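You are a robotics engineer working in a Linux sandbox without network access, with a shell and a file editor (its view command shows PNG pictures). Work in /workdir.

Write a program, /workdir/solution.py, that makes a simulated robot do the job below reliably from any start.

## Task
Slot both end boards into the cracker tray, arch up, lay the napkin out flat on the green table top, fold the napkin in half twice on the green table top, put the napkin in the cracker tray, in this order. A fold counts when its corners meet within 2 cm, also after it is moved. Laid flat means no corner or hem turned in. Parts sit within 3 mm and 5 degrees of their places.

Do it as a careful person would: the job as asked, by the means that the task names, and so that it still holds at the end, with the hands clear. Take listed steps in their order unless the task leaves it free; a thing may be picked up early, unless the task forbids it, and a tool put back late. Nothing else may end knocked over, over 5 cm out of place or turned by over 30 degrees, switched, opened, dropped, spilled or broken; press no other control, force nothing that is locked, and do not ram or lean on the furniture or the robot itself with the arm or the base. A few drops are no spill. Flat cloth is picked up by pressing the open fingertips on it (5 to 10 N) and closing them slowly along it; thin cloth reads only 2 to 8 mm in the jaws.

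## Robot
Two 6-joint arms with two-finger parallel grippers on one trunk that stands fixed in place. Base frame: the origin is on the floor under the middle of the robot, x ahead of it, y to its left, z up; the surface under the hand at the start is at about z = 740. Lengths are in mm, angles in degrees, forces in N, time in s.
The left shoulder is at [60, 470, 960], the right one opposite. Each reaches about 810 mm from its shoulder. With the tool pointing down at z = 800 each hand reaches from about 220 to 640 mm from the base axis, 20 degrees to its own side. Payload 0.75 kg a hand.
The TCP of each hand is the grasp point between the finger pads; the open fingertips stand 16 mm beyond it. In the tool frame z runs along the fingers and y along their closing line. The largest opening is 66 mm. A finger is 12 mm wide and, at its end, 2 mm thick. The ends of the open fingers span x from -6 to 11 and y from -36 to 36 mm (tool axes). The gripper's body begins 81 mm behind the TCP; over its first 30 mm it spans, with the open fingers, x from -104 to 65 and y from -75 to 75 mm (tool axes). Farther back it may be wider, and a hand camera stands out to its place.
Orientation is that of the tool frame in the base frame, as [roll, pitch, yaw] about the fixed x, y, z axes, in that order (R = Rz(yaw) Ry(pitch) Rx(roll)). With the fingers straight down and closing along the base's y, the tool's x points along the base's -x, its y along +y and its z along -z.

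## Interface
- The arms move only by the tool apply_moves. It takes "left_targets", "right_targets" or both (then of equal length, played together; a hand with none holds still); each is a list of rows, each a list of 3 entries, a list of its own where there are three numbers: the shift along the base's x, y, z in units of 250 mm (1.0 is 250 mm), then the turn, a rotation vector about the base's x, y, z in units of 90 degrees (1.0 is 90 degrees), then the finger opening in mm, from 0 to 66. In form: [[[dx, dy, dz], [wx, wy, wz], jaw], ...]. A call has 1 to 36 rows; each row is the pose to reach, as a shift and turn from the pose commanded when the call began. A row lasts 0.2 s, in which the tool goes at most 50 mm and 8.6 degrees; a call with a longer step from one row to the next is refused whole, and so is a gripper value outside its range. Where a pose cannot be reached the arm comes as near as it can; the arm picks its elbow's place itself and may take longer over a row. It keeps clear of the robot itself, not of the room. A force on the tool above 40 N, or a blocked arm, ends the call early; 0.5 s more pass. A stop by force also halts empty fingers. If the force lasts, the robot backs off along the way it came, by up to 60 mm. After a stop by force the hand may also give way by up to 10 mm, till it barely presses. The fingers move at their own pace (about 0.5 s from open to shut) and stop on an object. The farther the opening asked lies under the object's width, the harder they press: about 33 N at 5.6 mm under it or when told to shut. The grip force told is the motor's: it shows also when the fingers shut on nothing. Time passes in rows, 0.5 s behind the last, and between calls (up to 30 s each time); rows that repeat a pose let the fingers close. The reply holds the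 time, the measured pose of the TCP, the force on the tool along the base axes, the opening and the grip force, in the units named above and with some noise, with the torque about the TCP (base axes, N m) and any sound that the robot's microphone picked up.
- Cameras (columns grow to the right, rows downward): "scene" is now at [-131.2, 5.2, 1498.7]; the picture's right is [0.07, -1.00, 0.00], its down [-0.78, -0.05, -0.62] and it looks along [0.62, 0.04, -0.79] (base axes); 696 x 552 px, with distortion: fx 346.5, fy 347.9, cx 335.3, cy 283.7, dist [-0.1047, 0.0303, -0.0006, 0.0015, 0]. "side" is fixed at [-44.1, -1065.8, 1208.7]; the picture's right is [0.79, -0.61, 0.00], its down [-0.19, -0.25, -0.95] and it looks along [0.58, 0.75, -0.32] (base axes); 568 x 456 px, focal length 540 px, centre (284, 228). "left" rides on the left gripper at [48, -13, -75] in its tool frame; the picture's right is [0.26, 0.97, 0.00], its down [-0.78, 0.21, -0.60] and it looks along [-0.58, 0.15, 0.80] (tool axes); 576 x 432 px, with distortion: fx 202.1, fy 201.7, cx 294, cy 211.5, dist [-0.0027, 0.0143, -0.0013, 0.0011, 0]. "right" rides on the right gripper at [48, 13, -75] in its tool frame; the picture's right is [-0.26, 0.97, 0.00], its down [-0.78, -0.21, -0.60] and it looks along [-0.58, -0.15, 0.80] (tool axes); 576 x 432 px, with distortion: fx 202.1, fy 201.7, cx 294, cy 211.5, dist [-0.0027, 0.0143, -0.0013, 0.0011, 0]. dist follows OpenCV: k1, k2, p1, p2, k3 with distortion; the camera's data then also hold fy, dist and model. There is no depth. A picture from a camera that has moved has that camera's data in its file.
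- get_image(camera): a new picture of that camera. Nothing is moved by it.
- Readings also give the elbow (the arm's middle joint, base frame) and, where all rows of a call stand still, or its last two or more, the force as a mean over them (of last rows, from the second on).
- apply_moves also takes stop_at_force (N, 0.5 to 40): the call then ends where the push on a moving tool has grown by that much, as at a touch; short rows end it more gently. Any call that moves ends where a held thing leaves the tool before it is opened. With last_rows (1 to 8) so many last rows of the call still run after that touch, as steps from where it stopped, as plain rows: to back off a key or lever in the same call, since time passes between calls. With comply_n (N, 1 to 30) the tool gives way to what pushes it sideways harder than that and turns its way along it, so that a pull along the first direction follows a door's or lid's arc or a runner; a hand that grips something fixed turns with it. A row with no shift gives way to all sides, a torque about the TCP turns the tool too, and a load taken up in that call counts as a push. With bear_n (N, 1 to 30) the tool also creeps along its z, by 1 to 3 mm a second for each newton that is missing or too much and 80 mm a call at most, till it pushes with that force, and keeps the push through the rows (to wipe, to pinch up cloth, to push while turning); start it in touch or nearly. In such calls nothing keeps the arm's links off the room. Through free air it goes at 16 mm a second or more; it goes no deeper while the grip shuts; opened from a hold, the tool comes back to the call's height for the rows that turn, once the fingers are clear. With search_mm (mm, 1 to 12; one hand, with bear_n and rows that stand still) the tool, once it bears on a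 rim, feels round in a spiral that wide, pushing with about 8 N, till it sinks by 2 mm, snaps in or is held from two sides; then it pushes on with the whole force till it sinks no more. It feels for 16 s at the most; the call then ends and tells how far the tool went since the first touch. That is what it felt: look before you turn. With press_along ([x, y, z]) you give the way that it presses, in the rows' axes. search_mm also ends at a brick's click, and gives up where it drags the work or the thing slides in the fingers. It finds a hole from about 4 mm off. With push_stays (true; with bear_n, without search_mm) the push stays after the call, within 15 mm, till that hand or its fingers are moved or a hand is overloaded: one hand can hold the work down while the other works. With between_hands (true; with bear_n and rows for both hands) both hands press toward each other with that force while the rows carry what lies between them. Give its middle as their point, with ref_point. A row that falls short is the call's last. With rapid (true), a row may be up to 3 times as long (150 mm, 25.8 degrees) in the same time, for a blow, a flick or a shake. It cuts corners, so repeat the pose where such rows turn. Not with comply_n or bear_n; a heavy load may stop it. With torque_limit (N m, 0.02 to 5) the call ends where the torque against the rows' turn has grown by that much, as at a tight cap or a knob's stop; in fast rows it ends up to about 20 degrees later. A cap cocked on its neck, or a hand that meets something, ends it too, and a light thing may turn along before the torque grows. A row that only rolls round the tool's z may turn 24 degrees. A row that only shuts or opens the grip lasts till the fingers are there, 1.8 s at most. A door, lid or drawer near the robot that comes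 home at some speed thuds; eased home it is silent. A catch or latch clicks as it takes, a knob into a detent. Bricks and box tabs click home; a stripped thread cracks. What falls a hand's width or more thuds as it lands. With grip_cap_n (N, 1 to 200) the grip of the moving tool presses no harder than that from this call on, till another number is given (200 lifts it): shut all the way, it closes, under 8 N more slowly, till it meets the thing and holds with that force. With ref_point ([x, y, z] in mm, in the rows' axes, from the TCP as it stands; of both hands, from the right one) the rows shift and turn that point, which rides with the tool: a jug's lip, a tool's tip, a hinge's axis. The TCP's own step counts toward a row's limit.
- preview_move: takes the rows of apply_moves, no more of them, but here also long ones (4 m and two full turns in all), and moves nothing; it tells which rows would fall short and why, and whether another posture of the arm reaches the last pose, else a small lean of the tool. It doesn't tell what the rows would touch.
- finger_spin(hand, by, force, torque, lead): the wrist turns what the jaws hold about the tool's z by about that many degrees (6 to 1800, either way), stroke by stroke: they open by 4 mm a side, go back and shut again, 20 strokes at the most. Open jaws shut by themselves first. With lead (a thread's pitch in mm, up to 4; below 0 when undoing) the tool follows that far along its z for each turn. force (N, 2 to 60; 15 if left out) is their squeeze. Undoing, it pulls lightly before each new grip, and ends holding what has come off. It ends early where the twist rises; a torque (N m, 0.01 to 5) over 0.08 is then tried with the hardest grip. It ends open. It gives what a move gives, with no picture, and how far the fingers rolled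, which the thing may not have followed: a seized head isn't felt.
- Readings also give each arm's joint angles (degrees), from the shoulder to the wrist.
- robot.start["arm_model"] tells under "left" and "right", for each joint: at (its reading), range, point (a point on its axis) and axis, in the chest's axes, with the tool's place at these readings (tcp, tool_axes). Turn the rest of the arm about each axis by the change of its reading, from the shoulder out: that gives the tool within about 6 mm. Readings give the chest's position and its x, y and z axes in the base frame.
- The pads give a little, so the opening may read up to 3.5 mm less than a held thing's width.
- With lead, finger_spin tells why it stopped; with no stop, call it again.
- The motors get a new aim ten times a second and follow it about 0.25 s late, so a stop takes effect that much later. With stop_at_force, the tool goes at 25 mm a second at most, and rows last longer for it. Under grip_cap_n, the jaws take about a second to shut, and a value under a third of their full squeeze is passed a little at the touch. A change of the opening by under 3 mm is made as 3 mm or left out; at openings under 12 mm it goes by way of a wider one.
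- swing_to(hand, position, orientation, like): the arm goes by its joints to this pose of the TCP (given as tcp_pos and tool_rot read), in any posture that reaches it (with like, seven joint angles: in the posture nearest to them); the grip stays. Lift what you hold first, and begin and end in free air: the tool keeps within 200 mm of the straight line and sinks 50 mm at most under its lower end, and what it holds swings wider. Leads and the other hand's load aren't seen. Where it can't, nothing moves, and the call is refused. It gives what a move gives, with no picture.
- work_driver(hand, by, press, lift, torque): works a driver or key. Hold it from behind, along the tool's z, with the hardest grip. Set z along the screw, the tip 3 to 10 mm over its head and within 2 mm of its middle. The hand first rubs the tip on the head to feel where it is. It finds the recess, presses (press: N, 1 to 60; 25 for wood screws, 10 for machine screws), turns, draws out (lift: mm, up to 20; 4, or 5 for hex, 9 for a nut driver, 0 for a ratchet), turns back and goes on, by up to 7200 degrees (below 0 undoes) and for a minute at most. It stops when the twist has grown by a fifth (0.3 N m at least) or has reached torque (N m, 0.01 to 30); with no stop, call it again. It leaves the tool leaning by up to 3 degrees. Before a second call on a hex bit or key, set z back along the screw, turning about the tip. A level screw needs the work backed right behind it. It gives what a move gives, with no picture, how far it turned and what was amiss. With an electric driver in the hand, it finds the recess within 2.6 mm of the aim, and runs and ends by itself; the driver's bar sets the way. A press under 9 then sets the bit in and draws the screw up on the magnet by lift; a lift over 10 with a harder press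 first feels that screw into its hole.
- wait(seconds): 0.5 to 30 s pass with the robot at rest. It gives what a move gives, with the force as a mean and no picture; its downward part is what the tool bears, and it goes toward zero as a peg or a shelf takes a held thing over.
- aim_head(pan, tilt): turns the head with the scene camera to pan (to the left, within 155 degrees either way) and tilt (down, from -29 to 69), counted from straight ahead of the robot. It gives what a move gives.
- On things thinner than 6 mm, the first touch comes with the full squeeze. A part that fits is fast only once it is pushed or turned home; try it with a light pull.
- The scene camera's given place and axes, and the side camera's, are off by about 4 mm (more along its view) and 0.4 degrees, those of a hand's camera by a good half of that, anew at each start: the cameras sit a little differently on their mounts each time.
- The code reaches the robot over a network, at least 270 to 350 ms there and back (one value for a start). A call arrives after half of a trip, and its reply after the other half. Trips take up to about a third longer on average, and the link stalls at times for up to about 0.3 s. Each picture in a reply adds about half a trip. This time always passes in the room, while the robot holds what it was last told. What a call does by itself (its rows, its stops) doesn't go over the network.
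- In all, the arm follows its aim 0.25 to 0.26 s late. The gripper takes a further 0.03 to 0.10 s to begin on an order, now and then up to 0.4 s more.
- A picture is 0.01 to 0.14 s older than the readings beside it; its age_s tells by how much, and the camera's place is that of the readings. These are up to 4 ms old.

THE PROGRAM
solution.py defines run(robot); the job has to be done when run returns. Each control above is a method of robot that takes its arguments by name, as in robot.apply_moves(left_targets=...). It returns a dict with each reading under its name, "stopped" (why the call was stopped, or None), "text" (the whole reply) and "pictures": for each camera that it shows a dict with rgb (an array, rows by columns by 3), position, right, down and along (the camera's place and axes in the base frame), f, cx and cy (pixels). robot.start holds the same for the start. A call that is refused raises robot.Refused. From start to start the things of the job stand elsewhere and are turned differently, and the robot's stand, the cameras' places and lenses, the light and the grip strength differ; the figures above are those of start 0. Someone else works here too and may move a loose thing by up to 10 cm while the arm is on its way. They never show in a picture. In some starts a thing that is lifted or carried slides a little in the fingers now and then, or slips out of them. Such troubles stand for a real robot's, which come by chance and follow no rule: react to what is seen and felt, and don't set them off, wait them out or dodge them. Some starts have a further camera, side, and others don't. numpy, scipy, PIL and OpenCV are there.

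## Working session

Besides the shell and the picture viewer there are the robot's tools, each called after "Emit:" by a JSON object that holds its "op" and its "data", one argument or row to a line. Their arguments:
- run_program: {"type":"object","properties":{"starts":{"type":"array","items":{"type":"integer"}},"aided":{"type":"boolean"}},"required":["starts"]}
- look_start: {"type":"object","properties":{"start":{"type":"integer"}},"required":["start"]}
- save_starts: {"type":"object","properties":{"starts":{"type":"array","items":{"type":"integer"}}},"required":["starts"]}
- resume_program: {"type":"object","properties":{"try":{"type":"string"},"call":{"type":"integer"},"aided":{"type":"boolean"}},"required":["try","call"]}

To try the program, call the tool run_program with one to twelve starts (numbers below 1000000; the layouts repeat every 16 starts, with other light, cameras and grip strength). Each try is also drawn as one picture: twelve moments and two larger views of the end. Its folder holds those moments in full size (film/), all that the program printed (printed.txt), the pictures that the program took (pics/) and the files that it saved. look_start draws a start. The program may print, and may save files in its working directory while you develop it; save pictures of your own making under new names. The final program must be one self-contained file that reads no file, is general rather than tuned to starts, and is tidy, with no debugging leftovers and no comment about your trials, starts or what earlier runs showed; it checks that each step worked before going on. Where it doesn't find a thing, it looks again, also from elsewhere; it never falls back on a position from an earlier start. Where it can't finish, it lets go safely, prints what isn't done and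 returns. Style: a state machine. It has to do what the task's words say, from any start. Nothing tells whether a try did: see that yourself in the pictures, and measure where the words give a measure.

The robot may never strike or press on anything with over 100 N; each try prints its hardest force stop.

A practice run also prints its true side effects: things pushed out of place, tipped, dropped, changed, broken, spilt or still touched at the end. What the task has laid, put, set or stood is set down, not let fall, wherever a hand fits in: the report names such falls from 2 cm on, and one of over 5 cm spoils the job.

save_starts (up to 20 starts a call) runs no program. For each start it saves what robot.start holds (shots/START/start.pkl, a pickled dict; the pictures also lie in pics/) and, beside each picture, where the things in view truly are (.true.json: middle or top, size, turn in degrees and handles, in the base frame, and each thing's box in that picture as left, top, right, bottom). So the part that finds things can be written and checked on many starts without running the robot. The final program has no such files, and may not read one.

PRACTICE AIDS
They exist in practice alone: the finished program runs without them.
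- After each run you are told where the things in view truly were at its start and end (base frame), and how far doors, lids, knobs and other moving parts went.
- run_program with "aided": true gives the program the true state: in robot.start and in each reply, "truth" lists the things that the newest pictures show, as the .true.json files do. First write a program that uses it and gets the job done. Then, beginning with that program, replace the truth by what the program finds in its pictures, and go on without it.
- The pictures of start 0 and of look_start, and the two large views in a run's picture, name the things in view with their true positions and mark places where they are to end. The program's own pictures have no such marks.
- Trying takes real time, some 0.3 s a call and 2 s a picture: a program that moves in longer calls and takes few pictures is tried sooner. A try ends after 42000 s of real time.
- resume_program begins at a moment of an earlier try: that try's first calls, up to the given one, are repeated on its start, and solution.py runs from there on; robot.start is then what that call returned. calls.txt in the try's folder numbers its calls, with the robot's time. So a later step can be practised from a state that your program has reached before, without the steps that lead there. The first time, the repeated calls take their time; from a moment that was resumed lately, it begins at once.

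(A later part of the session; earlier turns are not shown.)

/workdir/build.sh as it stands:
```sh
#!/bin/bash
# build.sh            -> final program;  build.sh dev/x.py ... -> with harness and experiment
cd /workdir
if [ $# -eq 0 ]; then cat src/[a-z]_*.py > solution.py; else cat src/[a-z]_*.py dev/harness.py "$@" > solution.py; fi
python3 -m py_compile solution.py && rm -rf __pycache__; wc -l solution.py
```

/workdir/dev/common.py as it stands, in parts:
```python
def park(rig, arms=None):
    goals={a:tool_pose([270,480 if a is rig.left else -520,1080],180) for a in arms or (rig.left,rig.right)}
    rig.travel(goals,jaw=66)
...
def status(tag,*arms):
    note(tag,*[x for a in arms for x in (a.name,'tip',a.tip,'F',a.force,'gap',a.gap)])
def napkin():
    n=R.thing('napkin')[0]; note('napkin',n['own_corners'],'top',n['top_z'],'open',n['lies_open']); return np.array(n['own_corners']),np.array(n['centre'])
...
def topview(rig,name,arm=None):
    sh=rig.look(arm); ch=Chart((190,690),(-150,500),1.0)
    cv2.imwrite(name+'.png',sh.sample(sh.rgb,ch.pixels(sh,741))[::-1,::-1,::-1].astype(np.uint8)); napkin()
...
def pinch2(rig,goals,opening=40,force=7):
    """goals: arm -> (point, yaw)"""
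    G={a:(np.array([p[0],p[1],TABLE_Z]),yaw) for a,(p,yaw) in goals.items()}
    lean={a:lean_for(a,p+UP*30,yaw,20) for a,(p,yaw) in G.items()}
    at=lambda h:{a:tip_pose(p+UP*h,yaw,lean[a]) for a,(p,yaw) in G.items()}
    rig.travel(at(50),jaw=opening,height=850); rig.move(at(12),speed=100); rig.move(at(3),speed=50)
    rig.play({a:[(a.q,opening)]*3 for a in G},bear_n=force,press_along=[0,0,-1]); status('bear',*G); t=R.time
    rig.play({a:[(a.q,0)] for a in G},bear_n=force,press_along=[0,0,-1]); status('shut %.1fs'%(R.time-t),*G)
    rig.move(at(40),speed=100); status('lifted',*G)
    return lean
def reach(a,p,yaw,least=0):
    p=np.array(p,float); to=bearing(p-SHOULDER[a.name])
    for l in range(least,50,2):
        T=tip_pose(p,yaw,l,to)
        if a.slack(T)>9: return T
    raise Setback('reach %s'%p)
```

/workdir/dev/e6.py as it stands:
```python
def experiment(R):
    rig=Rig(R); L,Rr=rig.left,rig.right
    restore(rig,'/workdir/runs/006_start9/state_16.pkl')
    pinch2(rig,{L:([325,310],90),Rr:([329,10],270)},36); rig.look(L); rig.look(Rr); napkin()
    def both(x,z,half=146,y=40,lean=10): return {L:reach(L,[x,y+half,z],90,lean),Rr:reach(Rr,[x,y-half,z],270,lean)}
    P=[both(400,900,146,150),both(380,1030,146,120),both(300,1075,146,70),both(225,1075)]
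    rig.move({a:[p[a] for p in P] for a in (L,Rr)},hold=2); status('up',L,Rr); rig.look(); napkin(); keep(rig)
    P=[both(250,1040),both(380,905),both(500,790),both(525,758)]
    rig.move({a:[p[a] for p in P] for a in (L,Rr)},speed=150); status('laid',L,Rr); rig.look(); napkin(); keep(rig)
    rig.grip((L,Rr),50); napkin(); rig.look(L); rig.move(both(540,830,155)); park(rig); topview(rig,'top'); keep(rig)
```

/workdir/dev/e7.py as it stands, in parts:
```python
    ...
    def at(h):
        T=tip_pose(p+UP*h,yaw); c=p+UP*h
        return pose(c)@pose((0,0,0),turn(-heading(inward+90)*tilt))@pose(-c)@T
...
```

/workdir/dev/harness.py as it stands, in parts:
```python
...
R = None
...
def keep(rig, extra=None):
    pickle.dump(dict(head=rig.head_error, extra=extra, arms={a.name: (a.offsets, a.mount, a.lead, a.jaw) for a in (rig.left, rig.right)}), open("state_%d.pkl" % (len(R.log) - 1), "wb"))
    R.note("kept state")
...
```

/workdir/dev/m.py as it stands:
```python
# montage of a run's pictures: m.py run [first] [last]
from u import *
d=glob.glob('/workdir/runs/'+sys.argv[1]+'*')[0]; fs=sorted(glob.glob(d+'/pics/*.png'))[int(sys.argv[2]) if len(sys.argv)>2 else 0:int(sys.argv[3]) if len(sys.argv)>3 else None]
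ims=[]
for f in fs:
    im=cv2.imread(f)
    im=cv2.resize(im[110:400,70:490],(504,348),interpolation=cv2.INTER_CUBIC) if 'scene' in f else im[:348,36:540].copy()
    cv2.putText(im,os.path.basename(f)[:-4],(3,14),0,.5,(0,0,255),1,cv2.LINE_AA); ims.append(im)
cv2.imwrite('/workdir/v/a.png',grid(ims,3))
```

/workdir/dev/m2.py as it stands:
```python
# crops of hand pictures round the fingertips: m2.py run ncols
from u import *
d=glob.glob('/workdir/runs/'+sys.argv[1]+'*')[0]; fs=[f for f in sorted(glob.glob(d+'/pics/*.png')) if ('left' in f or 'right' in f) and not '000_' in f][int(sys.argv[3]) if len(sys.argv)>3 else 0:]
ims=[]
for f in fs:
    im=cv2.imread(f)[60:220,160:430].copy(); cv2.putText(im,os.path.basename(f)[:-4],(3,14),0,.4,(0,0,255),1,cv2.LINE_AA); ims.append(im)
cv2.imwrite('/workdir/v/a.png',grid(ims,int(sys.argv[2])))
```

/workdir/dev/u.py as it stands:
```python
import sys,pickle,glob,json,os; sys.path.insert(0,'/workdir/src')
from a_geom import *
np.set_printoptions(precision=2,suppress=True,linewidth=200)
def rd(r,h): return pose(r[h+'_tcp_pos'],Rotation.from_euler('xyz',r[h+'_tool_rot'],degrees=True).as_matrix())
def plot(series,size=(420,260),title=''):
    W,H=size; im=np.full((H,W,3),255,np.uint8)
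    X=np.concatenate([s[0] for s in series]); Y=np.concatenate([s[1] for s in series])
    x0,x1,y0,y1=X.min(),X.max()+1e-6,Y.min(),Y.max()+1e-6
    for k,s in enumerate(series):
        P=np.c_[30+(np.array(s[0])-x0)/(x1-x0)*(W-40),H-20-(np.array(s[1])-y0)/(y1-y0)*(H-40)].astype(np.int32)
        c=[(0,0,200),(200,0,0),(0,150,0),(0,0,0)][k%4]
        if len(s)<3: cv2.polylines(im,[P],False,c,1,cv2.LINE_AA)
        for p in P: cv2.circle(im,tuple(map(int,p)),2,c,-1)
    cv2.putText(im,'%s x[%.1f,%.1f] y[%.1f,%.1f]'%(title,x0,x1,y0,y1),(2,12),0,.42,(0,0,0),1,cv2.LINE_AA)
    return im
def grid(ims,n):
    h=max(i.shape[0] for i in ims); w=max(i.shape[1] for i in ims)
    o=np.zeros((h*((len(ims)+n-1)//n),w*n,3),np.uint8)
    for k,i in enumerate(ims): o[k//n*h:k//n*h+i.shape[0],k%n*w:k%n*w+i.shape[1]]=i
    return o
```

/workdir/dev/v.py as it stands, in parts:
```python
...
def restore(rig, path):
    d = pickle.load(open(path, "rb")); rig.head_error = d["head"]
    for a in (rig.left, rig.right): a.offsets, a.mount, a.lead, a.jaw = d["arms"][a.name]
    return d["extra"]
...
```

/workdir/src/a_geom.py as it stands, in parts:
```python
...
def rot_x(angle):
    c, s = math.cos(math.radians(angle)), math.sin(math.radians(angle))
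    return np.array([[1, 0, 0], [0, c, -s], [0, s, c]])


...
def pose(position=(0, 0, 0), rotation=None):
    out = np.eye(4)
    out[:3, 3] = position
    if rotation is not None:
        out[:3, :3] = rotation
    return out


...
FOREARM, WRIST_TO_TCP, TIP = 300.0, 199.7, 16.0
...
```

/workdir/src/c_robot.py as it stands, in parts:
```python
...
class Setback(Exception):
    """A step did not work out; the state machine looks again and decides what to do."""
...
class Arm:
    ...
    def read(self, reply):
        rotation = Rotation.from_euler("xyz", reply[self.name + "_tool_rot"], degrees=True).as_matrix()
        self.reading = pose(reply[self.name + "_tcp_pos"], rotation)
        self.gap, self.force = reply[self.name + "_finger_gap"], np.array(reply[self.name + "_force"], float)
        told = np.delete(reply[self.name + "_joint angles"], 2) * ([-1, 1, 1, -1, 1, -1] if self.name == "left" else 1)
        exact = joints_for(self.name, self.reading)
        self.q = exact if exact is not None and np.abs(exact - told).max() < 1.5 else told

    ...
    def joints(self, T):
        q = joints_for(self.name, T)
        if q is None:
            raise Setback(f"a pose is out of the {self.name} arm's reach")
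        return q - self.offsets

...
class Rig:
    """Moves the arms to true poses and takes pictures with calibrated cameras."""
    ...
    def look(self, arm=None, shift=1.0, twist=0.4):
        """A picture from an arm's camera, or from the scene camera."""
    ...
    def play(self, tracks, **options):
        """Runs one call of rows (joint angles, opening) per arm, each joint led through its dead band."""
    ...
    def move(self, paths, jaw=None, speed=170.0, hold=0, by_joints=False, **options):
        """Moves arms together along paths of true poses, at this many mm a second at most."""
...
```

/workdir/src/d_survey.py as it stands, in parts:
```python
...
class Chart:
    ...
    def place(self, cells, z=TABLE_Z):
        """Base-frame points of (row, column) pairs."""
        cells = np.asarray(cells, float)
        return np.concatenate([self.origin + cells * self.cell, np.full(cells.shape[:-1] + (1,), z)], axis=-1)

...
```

View /workdir/v/a.png

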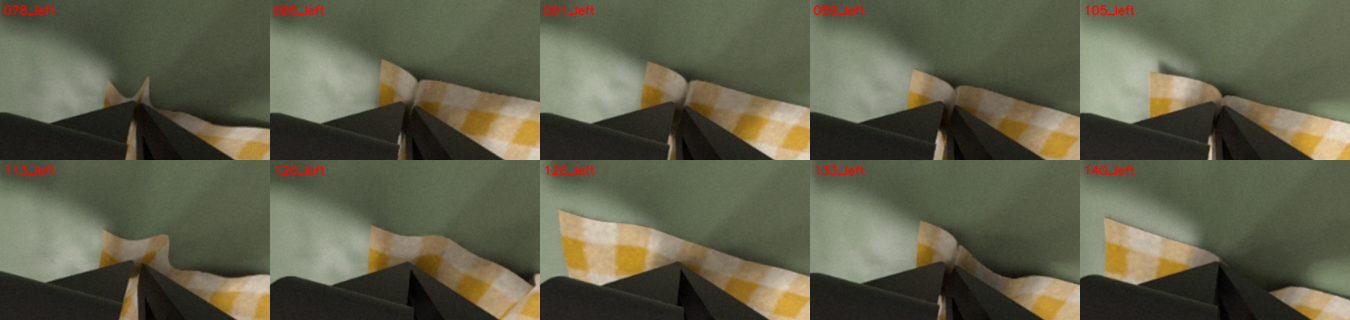

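```bash
cd /workdir
python3 - <<'EOF'
s=open('/workdir/dev/common.py').read()
old=s[s.index("    rig.play({a:[(a.q,opening)]*3 for a in G},bear_n=force"):s.index("    rig.move(at(40),speed=100); status('lifted',*G)")]
new='''    todo=list(G)
    rig.play({a:[(a.q,opening)]*3 for a in todo},bear_n=force,press_along=[0,0,-1]); status('bear',*G)
    for k in range(4):
        t=R.time; rig.play({a:[(a.q,0)] for a in todo},bear_n=force,press_along=[0,0,-1]); status('shut %.1fs'%(R.time-t),*G)
        todo=[a for a in todo if a.gap<1.2]
        if not todo: break
        rig.play({a:[(a.joints(a.pose@pose([0,0,TIP])@pose((0,0,0),rot_x([1,-2,1,0][k]))@pose([0,0,-TIP])),opening+6)]*3 for a in todo},bear_n=force,press_along=[0,0,-1])
    else: raise Setback('pinch')
'''
open('/workdir/dev/common.py','w').write(s.replace(old,new))
s=open('/workdir/dev/e6.py').read()
s=s.replace("{L:([325,310],90),Rr:([329,10],270)},36); rig.look(L); rig.look(Rr);","{L:([328,310],90),Rr:([333,10],270)},42);").replace("y=40","y=60")
open('/workdir/dev/e6.py','w').write(s)
EOF
./build.sh dev/common.py dev/e6.py
```

```text
917 solution.py
```

Emit:
{"op": "resume_program", "data": {
  "try": "008_start9",
  "call": 49,
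  "aided": true
}}

```text
start 9: the program ran to its end; ended at 148 s after 15 calls; force stops 0; side effects: none; picture: runs/011_start9/film.png
truly, at the start (base frame, mm): cracker tray middle [362.0, -301.0, 761.0], turned -89.0 degrees; end board middle [583.0, -216.0, 775.0], turned -77.0 degrees; end board middle [626.0, -206.0, 775.0], turned -77.0 degrees; napkin middle [403.0, 327.0, 756.0], its own corners [[345.0, 357.0, 740.0], [303.0, 263.0, 741.0], [500.0, 318.0, 741.0], [441.0, 462.0, 741.0]], 33% lying open; green table top top [545.0, 40.0, 740.0], turned -90.0 degrees; cracker tray top [362.0, -301.0, 748.0], turned -89.0 degrees; pineapple pulp bundle middle [315.0, -740.0, 763.0], turned -90.0 degrees; small saucer middle [315.0, -740.0, 748.0], turned -90.0 degrees; wooden piston middle [350.0, -635.0, 763.0], turned -90.0 degrees; juice glass middle [295.0, -855.0, 765.0], turned -90.0 degrees; perforated sleeve middle [485.0, -665.0, 775.0], turned -90.0 degrees; juice pan middle [469.0, -815.0, 753.0], turned -90.0 degrees; press frame middle [422.0, -1040.0, 858.0], turned -90.0 degrees
truly, at the end (base frame, mm): cracker tray middle [362.0, -301.0, 761.0], turned -89.0 degrees; end board middle [584.0, -218.0, 775.0], turned -78.0 degrees; end board middle [626.0, -206.0, 775.0], turned -77.0 degrees; napkin middle [413.0, 56.0, 743.0], its own corners [[506.0, -104.0, 745.0], [513.0, 224.0, 743.0], [239.0, 215.0, 741.0], [309.0, -88.0, 741.0]], 83% lying open; green table top top [545.0, 40.0, 740.0], turned -90.0 degrees; cracker tray top [362.0, -301.0, 748.0], turned -89.0 degrees; wooden piston middle [350.0, -635.0, 763.0], turned -90.0 degrees; pineapple pulp bundle middle [315.0, -740.0, 763.0], turned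 -90.0 degrees; perforated sleeve middle [485.0, -665.0, 775.0], turned -90.0 degrees; small saucer middle [315.0, -740.0, 748.0], turned -90.0 degrees
calls 15 sim 148 real 261
```

```bash
cd /workdir; cat runs/011*/dev.txt; python3 dev/m.py 011
```

```text
[4 t122 r50] bear left tip [329.5 311.4 739.9] F [-4.8  3.7 20.9] gap 42.2 right tip [333.8  14.1 745.5] F [1.5 3.6 9.1] gap 42.2
[5 t128 r113] shut 5.8s left tip [330.7 310.8 740.1] F [-0.2 -0.1  9.9] gap 2.0 right tip [334.2  12.  745.4] F [-2.5 -3.2  8.4] gap 2.0
[6 t129 r126] lifted left tip [324.7 314.5 774.7] F [-0.4  1.2 -3.5] gap 2.0 right tip [332.3   5.3 768. ] F [ 2.2  3.  -2. ] gap 2.0
[6 t129 r126] napkin [[337.0, -6.0, 745.0], [325.0, 329.0, 758.0], [455.0, 258.0, 744.0], [574.0, 21.0, 752.0]] top 791.0 open 0.65
[7 t133 r170] up left tip [ 226.3  204.  1073. ] F [ 1.7 -3.8  2.2] gap 2.0 right tip [ 230.3  -81.4 1081.5] F [2.2 4.7 1.5] gap 2.0
[8 t133 r174] napkin [[241.0, -86.0, 1060.0], [222.0, 217.0, 1055.0], [272.0, 202.0, 786.0], [281.0, -101.0, 821.0]] top 1095.0 open 0.16
[8 t133 r174] kept state
[9 t138 r218] laid left tip [518.6 209.6 751.4] F [-4.9  2.5  1.2] gap 2.0 right tip [521.2 -91.1 756.4] F [-5.7 -4.   3.5] gap 2.0
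[10 t138 r222] napkin [[517.0, -106.0, 741.0], [511.0, 222.0, 741.0], [239.0, 215.0, 741.0], [309.0, -88.0, 741.0]] top 779.0 open 0.77
[10 t138 r222] kept state
[11 t140 r236] napkin [[504.0, -103.0, 746.0], [513.0, 224.0, 743.0], [239.0, 215.0, 741.0], [309.0, -88.0, 741.0]] top 772.0 open 0.83
[15 t148 r261] napkin [[506.0, -104.0, 745.0], [513.0, 224.0, 743.0], [239.0, 215.0, 741.0], [309.0, -88.0, 741.0]] top 772.0 open 0.83
[15 t148 r261] kept state
```

View /workdir/v/a.png

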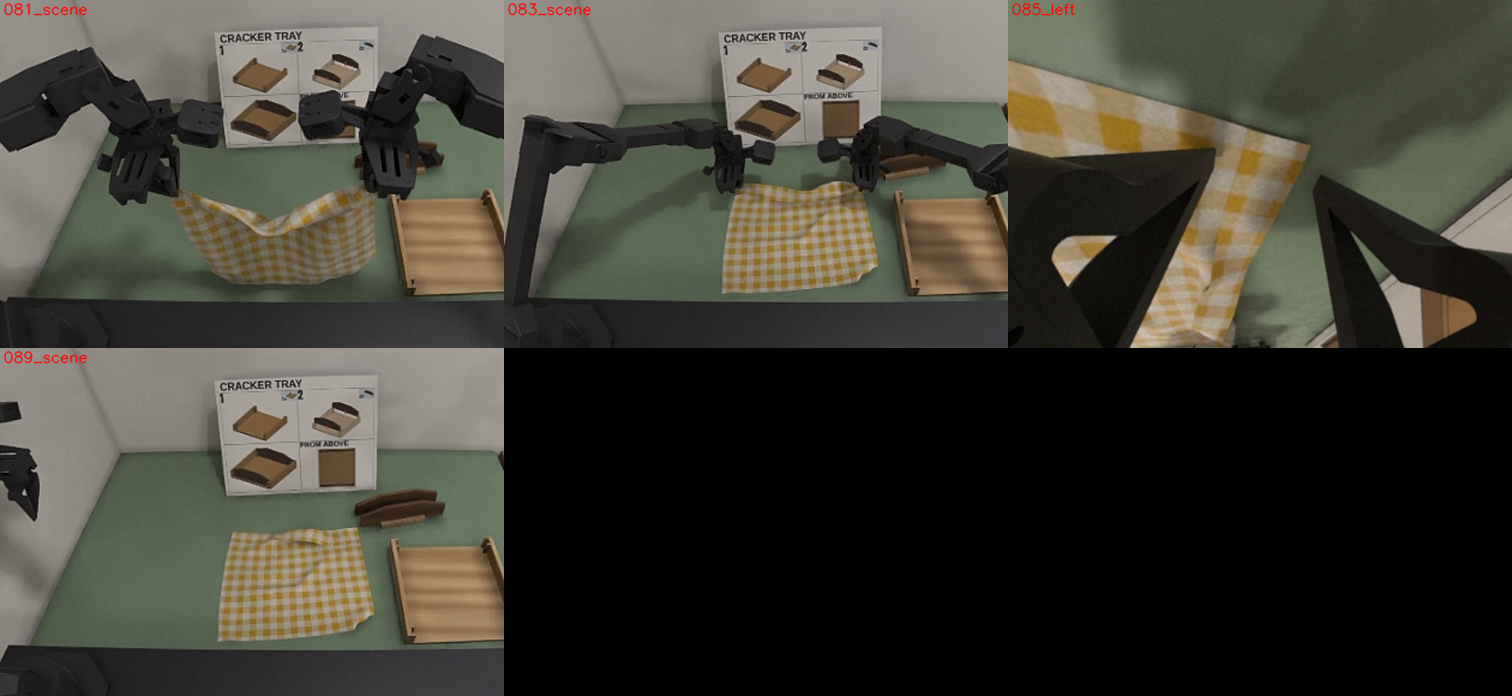

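```bash
cd /workdir; python3 -c "
import cv2
im=cv2.imread('runs/011_start9/top.png')[130:490,230:650]
a=cv2.resize(im,None,fx=2,fy=2,interpolation=cv2.INTER_CUBIC)
b=cv2.resize(cv2.imread('runs/011_start9/pics/085_left.png')[30:390,0:420],None,fx=2,fy=2,interpolation=cv2.INTER_CUBIC)
import numpy as np
cv2.imwrite('v/a.png',np.hstack([a,b]))"
```

```text
(no output)
```

View /workdir/v/a.png

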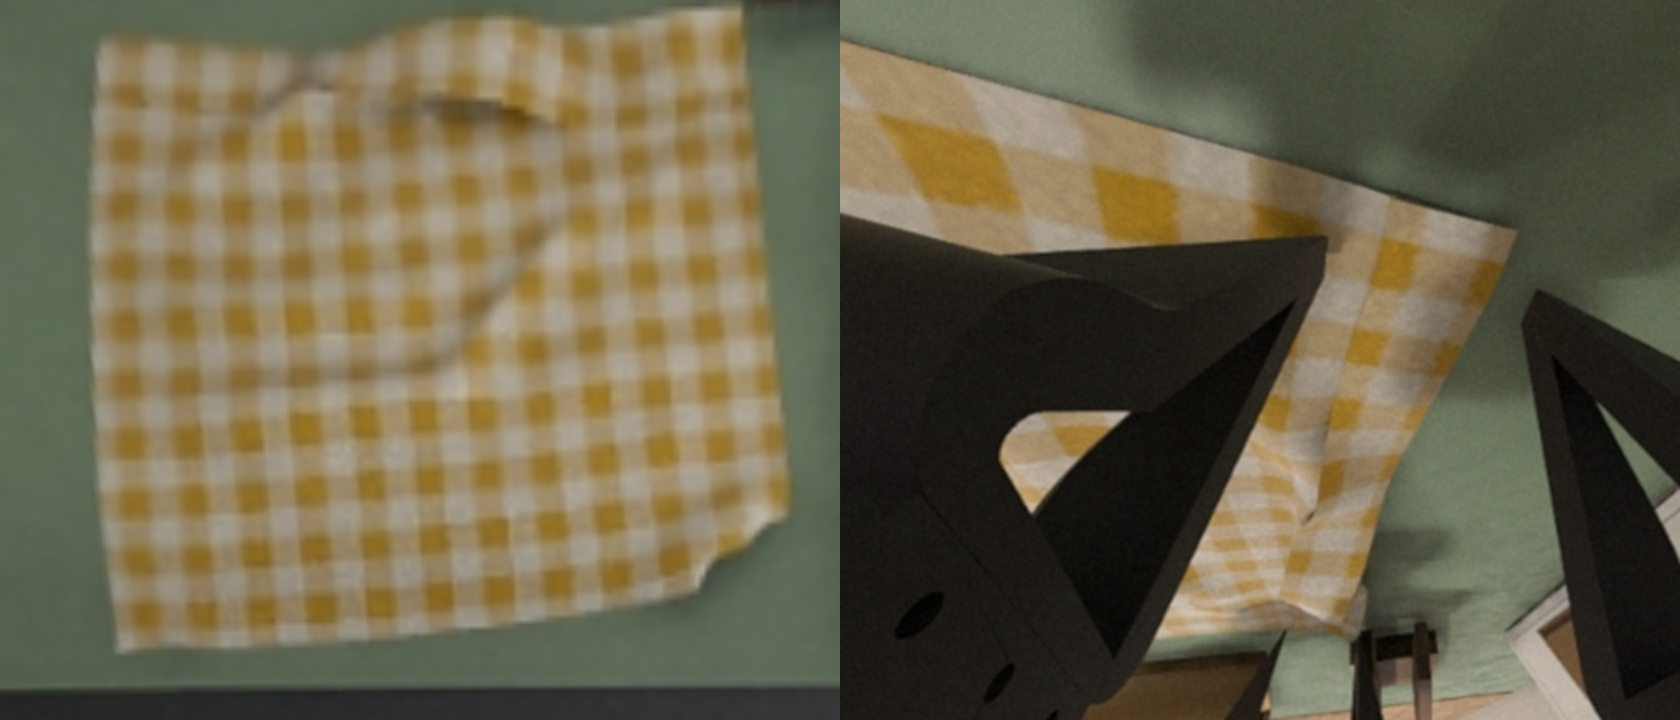

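```bash
cd /workdir
cat > dev/e8.py <<'EOF'
def experiment(R):
    rig=Rig(R); L,Rr=rig.left,rig.right
    restore(rig,'/workdir/runs/006_start9/state_16.pkl')
    pinch2(rig,{L:([312,299],180),Rr:([317,21],180)},42); rig.look(L); rig.look(Rr); napkin()
    def both(x,z,half=139,y=85,lean=0): return {L:reach(L,[x,y+half,z],180,lean),Rr:reach(Rr,[x,y-half,z],180,lean)}
    go=lambda P,**k: rig.move({a:[p[a] for p in P] for a in (L,Rr)},**k)
    go([both(380,900,y=150),both(440,1030,y=120),both(480,1090,y=90,lean=20)],hold=2); status('up',L,Rr); rig.look(); napkin()
    go([both(560,1085)],hold=2); status('up',L,Rr); rig.look(); napkin(); keep(rig)
    go([both(540,1045),both(400,900),both(280,785),both(250,755)],speed=150); status('laid',L,Rr); rig.look(); napkin(); keep(rig)
    go([both(243,746)],speed=50)
    rig.play({a:[(a.q,0)]*3 for a in (L,Rr)},bear_n=5); status('bear',L,Rr); rig.look(L); napkin()
    rig.play({a:[(a.q,42)] for a in (L,Rr)},bear_n=5); status('open',L,Rr); rig.look(L); rig.look(Rr); napkin()
    go([both(250,830)]); park(rig); topview(rig,'top'); keep(rig)
EOF
sed -i 's/for l in range(least,50,2):/for l in range(least,70,2):/' dev/common.py
./build.sh dev/common.py dev/e8.py
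```

```text
920 solution.py
```

Emit:
{"op": "resume_program", "data": {
  "try": "008_start9",
  "call": 49,
  "aided": true
}}

```text
start 9: the program ran to its end; ended at 155 s after 23 calls; force stops 0; side effects: none; picture: runs/012_start9/film.png
truly, at the start (base frame, mm): cracker tray middle [362.0, -301.0, 761.0], turned -89.0 degrees; end board middle [583.0, -216.0, 775.0], turned -77.0 degrees; end board middle [626.0, -206.0, 775.0], turned -77.0 degrees; napkin middle [403.0, 327.0, 756.0], its own corners [[345.0, 357.0, 740.0], [303.0, 263.0, 741.0], [500.0, 318.0, 741.0], [441.0, 462.0, 741.0]], 33% lying open; green table top top [545.0, 40.0, 740.0], turned -90.0 degrees; cracker tray top [362.0, -301.0, 748.0], turned -89.0 degrees; pineapple pulp bundle middle [315.0, -740.0, 763.0], turned -90.0 degrees; small saucer middle [315.0, -740.0, 748.0], turned -90.0 degrees; wooden piston middle [350.0, -635.0, 763.0], turned -90.0 degrees; juice glass middle [295.0, -855.0, 765.0], turned -90.0 degrees; perforated sleeve middle [485.0, -665.0, 775.0], turned -90.0 degrees; juice pan middle [469.0, -815.0, 753.0], turned -90.0 degrees; press frame middle [422.0, -1040.0, 858.0], turned -90.0 degrees
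truly, at the end (base frame, mm): cracker tray middle [362.0, -301.0, 761.0], turned -89.0 degrees; end board middle [583.0, -216.0, 775.0], turned -77.0 degrees; end board middle [626.0, -206.0, 775.0], turned -77.0 degrees; napkin middle [378.0, 92.0, 743.0], its own corners [[234.0, -67.0, 741.0], [229.0, 228.0, 741.0], [533.0, 262.0, 756.0], [530.0, -70.0, 751.0]], 88% lying open; green table top top [545.0, 40.0, 740.0], turned -90.0 degrees; cracker tray top [362.0, -301.0, 748.0], turned -89.0 degrees; wooden piston middle [350.0, -635.0, 763.0], turned -90.0 degrees; pineapple pulp bundle middle [315.0, -740.0, 763.0], turned -90.0 degrees; perforated sleeve middle [485.0, -665.0, 775.0], turned -90.0 degrees; small saucer middle [315.0, -740.0, 748.0], turned -90.0 degrees
calls 23 sim 155 real 393
```

```bash
cd /workdir; cat runs/012*/dev.txt; python3 dev/m.py 012
```

```text
[4 t122 r44] bear left tip [312.1 299.4 739.9] F [-4.9  3.4 16.7] gap 42.2 right tip [318.3  23.5 746.2] F [ 0.2  2.  10.7] gap 41.8
[5 t128 r122] shut 5.8s left tip [314.3 298.8 740.3] F [-1.1  1.8  9.8] gap 1.7 right tip [318.3  23.6 746.1] F [1. 2. 9.] gap 2.7
[6 t129 r140] lifted left tip [310.5 297.8 775.3] F [-0.2 -0.6 -3.6] gap 1.7 right tip [314.1  18.1 769.4] F [ 0.8  3.3 -1.9] gap 2.7
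[8 t129 r151] napkin [[307.0, 18.0, 764.0], [306.0, 311.0, 763.0], [449.0, 262.0, 744.0], [573.0, 27.0, 752.0]] top 793.0 open 0.65
[9 t134 r195] up left tip [ 483.7  228.  1083.6] F [ 1.1  0.3 -2.4] gap 1.7 right tip [ 486.1  -44.6 1086.1] F [ 1.9  1.6 -1.4] gap 2.4
[10 t134 r200] napkin [[477.0, -42.0, 1079.0], [482.0, 239.0, 1068.0], [547.0, 248.0, 831.0], [539.0, -66.0, 836.0]] top 1101.0 open 0.19
[11 t136 r220] up left tip [ 561.6  223.7 1086. ] F [-9.   2.7 -4.1] gap 1.7 right tip [ 565.4  -56.5 1086.2] F [8.4 6.2 3.4] gap 2.4
[12 t136 r224] napkin [[559.0, -54.0, 1078.0], [558.0, 235.0, 1069.0], [600.0, 236.0, 829.0], [589.0, -83.0, 842.0]] top 1104.0 open 0.16
[12 t136 r224] kept state
[13 t141 r280] laid left tip [245.9 222.6 768.9] F [ 0.6 -4.6  1.5] gap 1.7 right tip [240.3 -58.1 769.8] F [0.6 3.9 1.5] gap 2.7
[14 t141 r285] napkin [[233.0, -58.0, 766.0], [242.0, 237.0, 753.0], [533.0, 262.0, 755.0], [529.0, -70.0, 751.0]] top 787.0 open 0.86
[14 t141 r285] kept state
[16 t145 r329] bear left tip [238.9 225.8 741.3] F [-3.6 -1.3  9.9] gap 1.7 right tip [240.6 -54.5 746.5] F [-1.7  1.3  5.9] gap 2.7
[17 t145 r335] napkin [[232.0, -54.0, 744.0], [232.0, 233.0, 740.0], [533.0, 262.0, 755.0], [530.0, -70.0, 751.0]] top 766.0 open 0.87
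[18 t147 r357] open left tip [241.3 230.2 741.2] F [-1.7  3.7 14.8] gap 41.1 right tip [242.8 -59.  745.3] F [-1.5 -0.8  7.7] gap 41.5
[20 t147 r368] napkin [[234.0, -60.0, 741.0], [234.0, 218.0, 740.0], [533.0, 262.0, 756.0], [530.0, -70.0, 751.0]] top 762.0 open 0.87
[23 t155 r393] napkin [[234.0, -67.0, 741.0], [229.0, 228.0, 741.0], [533.0, 262.0, 756.0], [530.0, -70.0, 751.0]] top 763.0 open 0.88
[23 t155 r393] kept state
```

View /workdir/v/a.png

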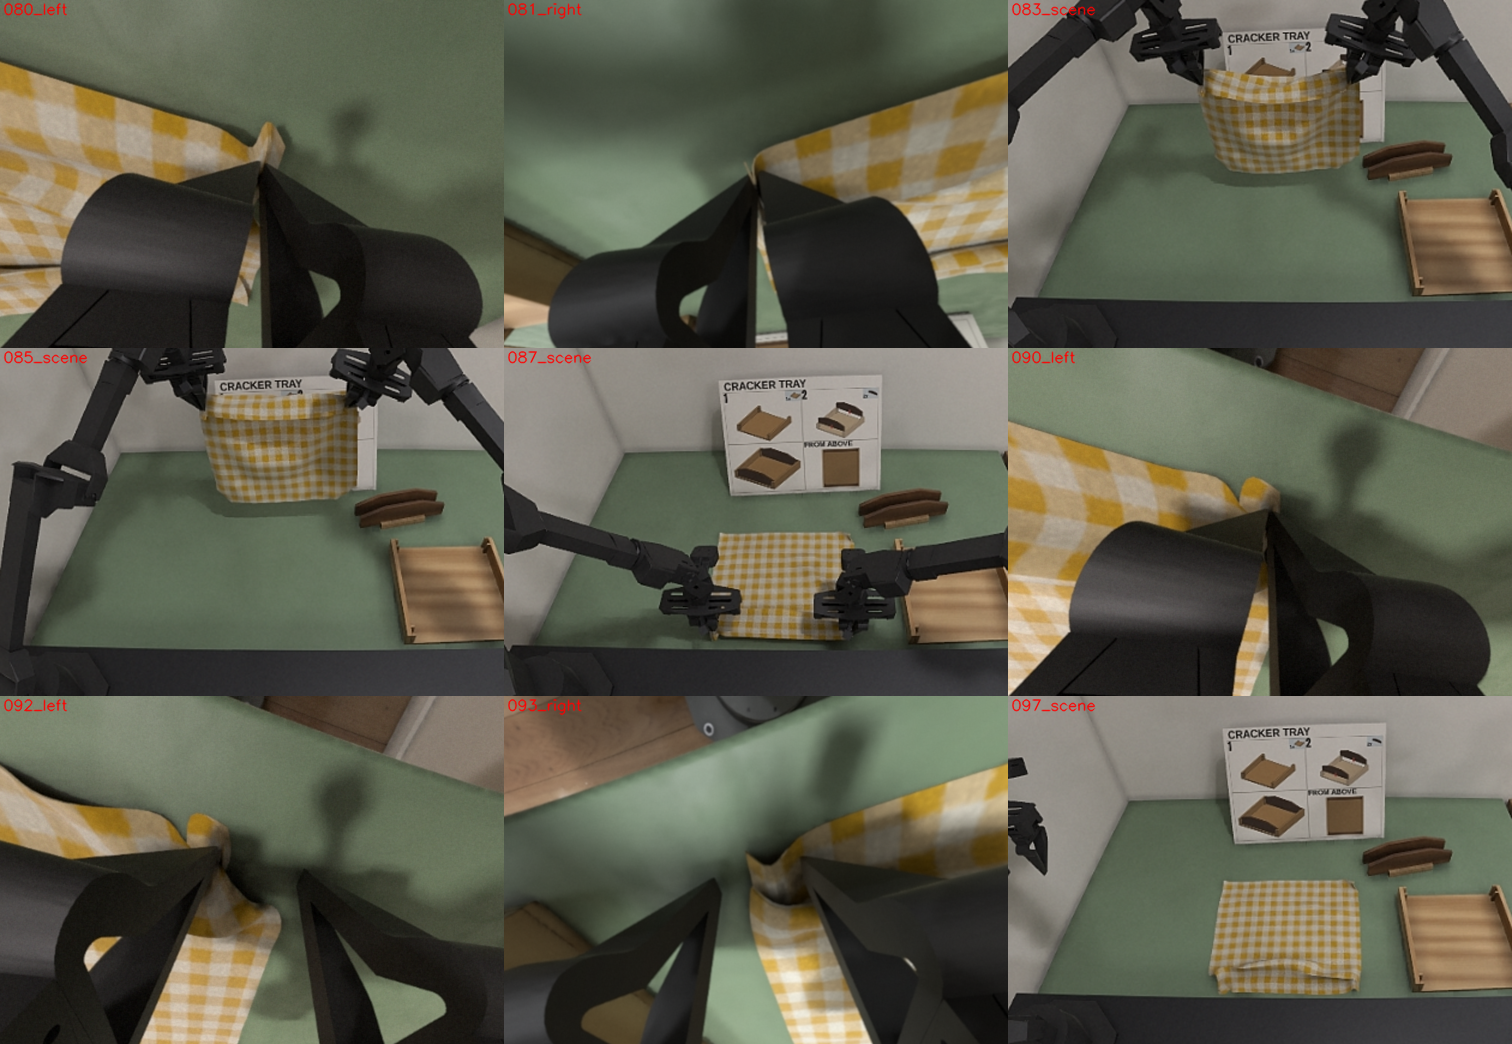

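```bash
cd /workdir; wc -l src/*.py dev/*.py; nproc; free -g
```

```text
  121 src/a_geom.py
  270 src/b_fit.py
  207 src/c_robot.py
  198 src/d_survey.py
   50 dev/base0.py
   62 dev/common.py
   34 dev/e1.py
   61 dev/e2.py
   23 dev/e3.py
   12 dev/e4.py
   10 dev/e5.py
   10 dev/e6.py
   22 dev/e7.py
   13 dev/e8.py
   49 dev/harness.py
    9 dev/m.py
    7 dev/m2.py
   18 dev/models0.py
   29 dev/t1.py
    8 dev/t10.py
   15 dev/t11.py
   16 dev/t12.py
   13 dev/t13.py
   16 dev/t2.py
   14 dev/t3.py
   21 dev/t4.py
   17 dev/t5.py
   41 dev/t6.py
   35 dev/t7.py
   44 dev/t8.py
   12 dev/t9.py
   20 dev/u.py
   53 dev/v.py
 1530 total
2
               total        used        free      shared  buff/cache   available
Mem:               3           0           3           0           0           3
Swap:              0           0           0
```

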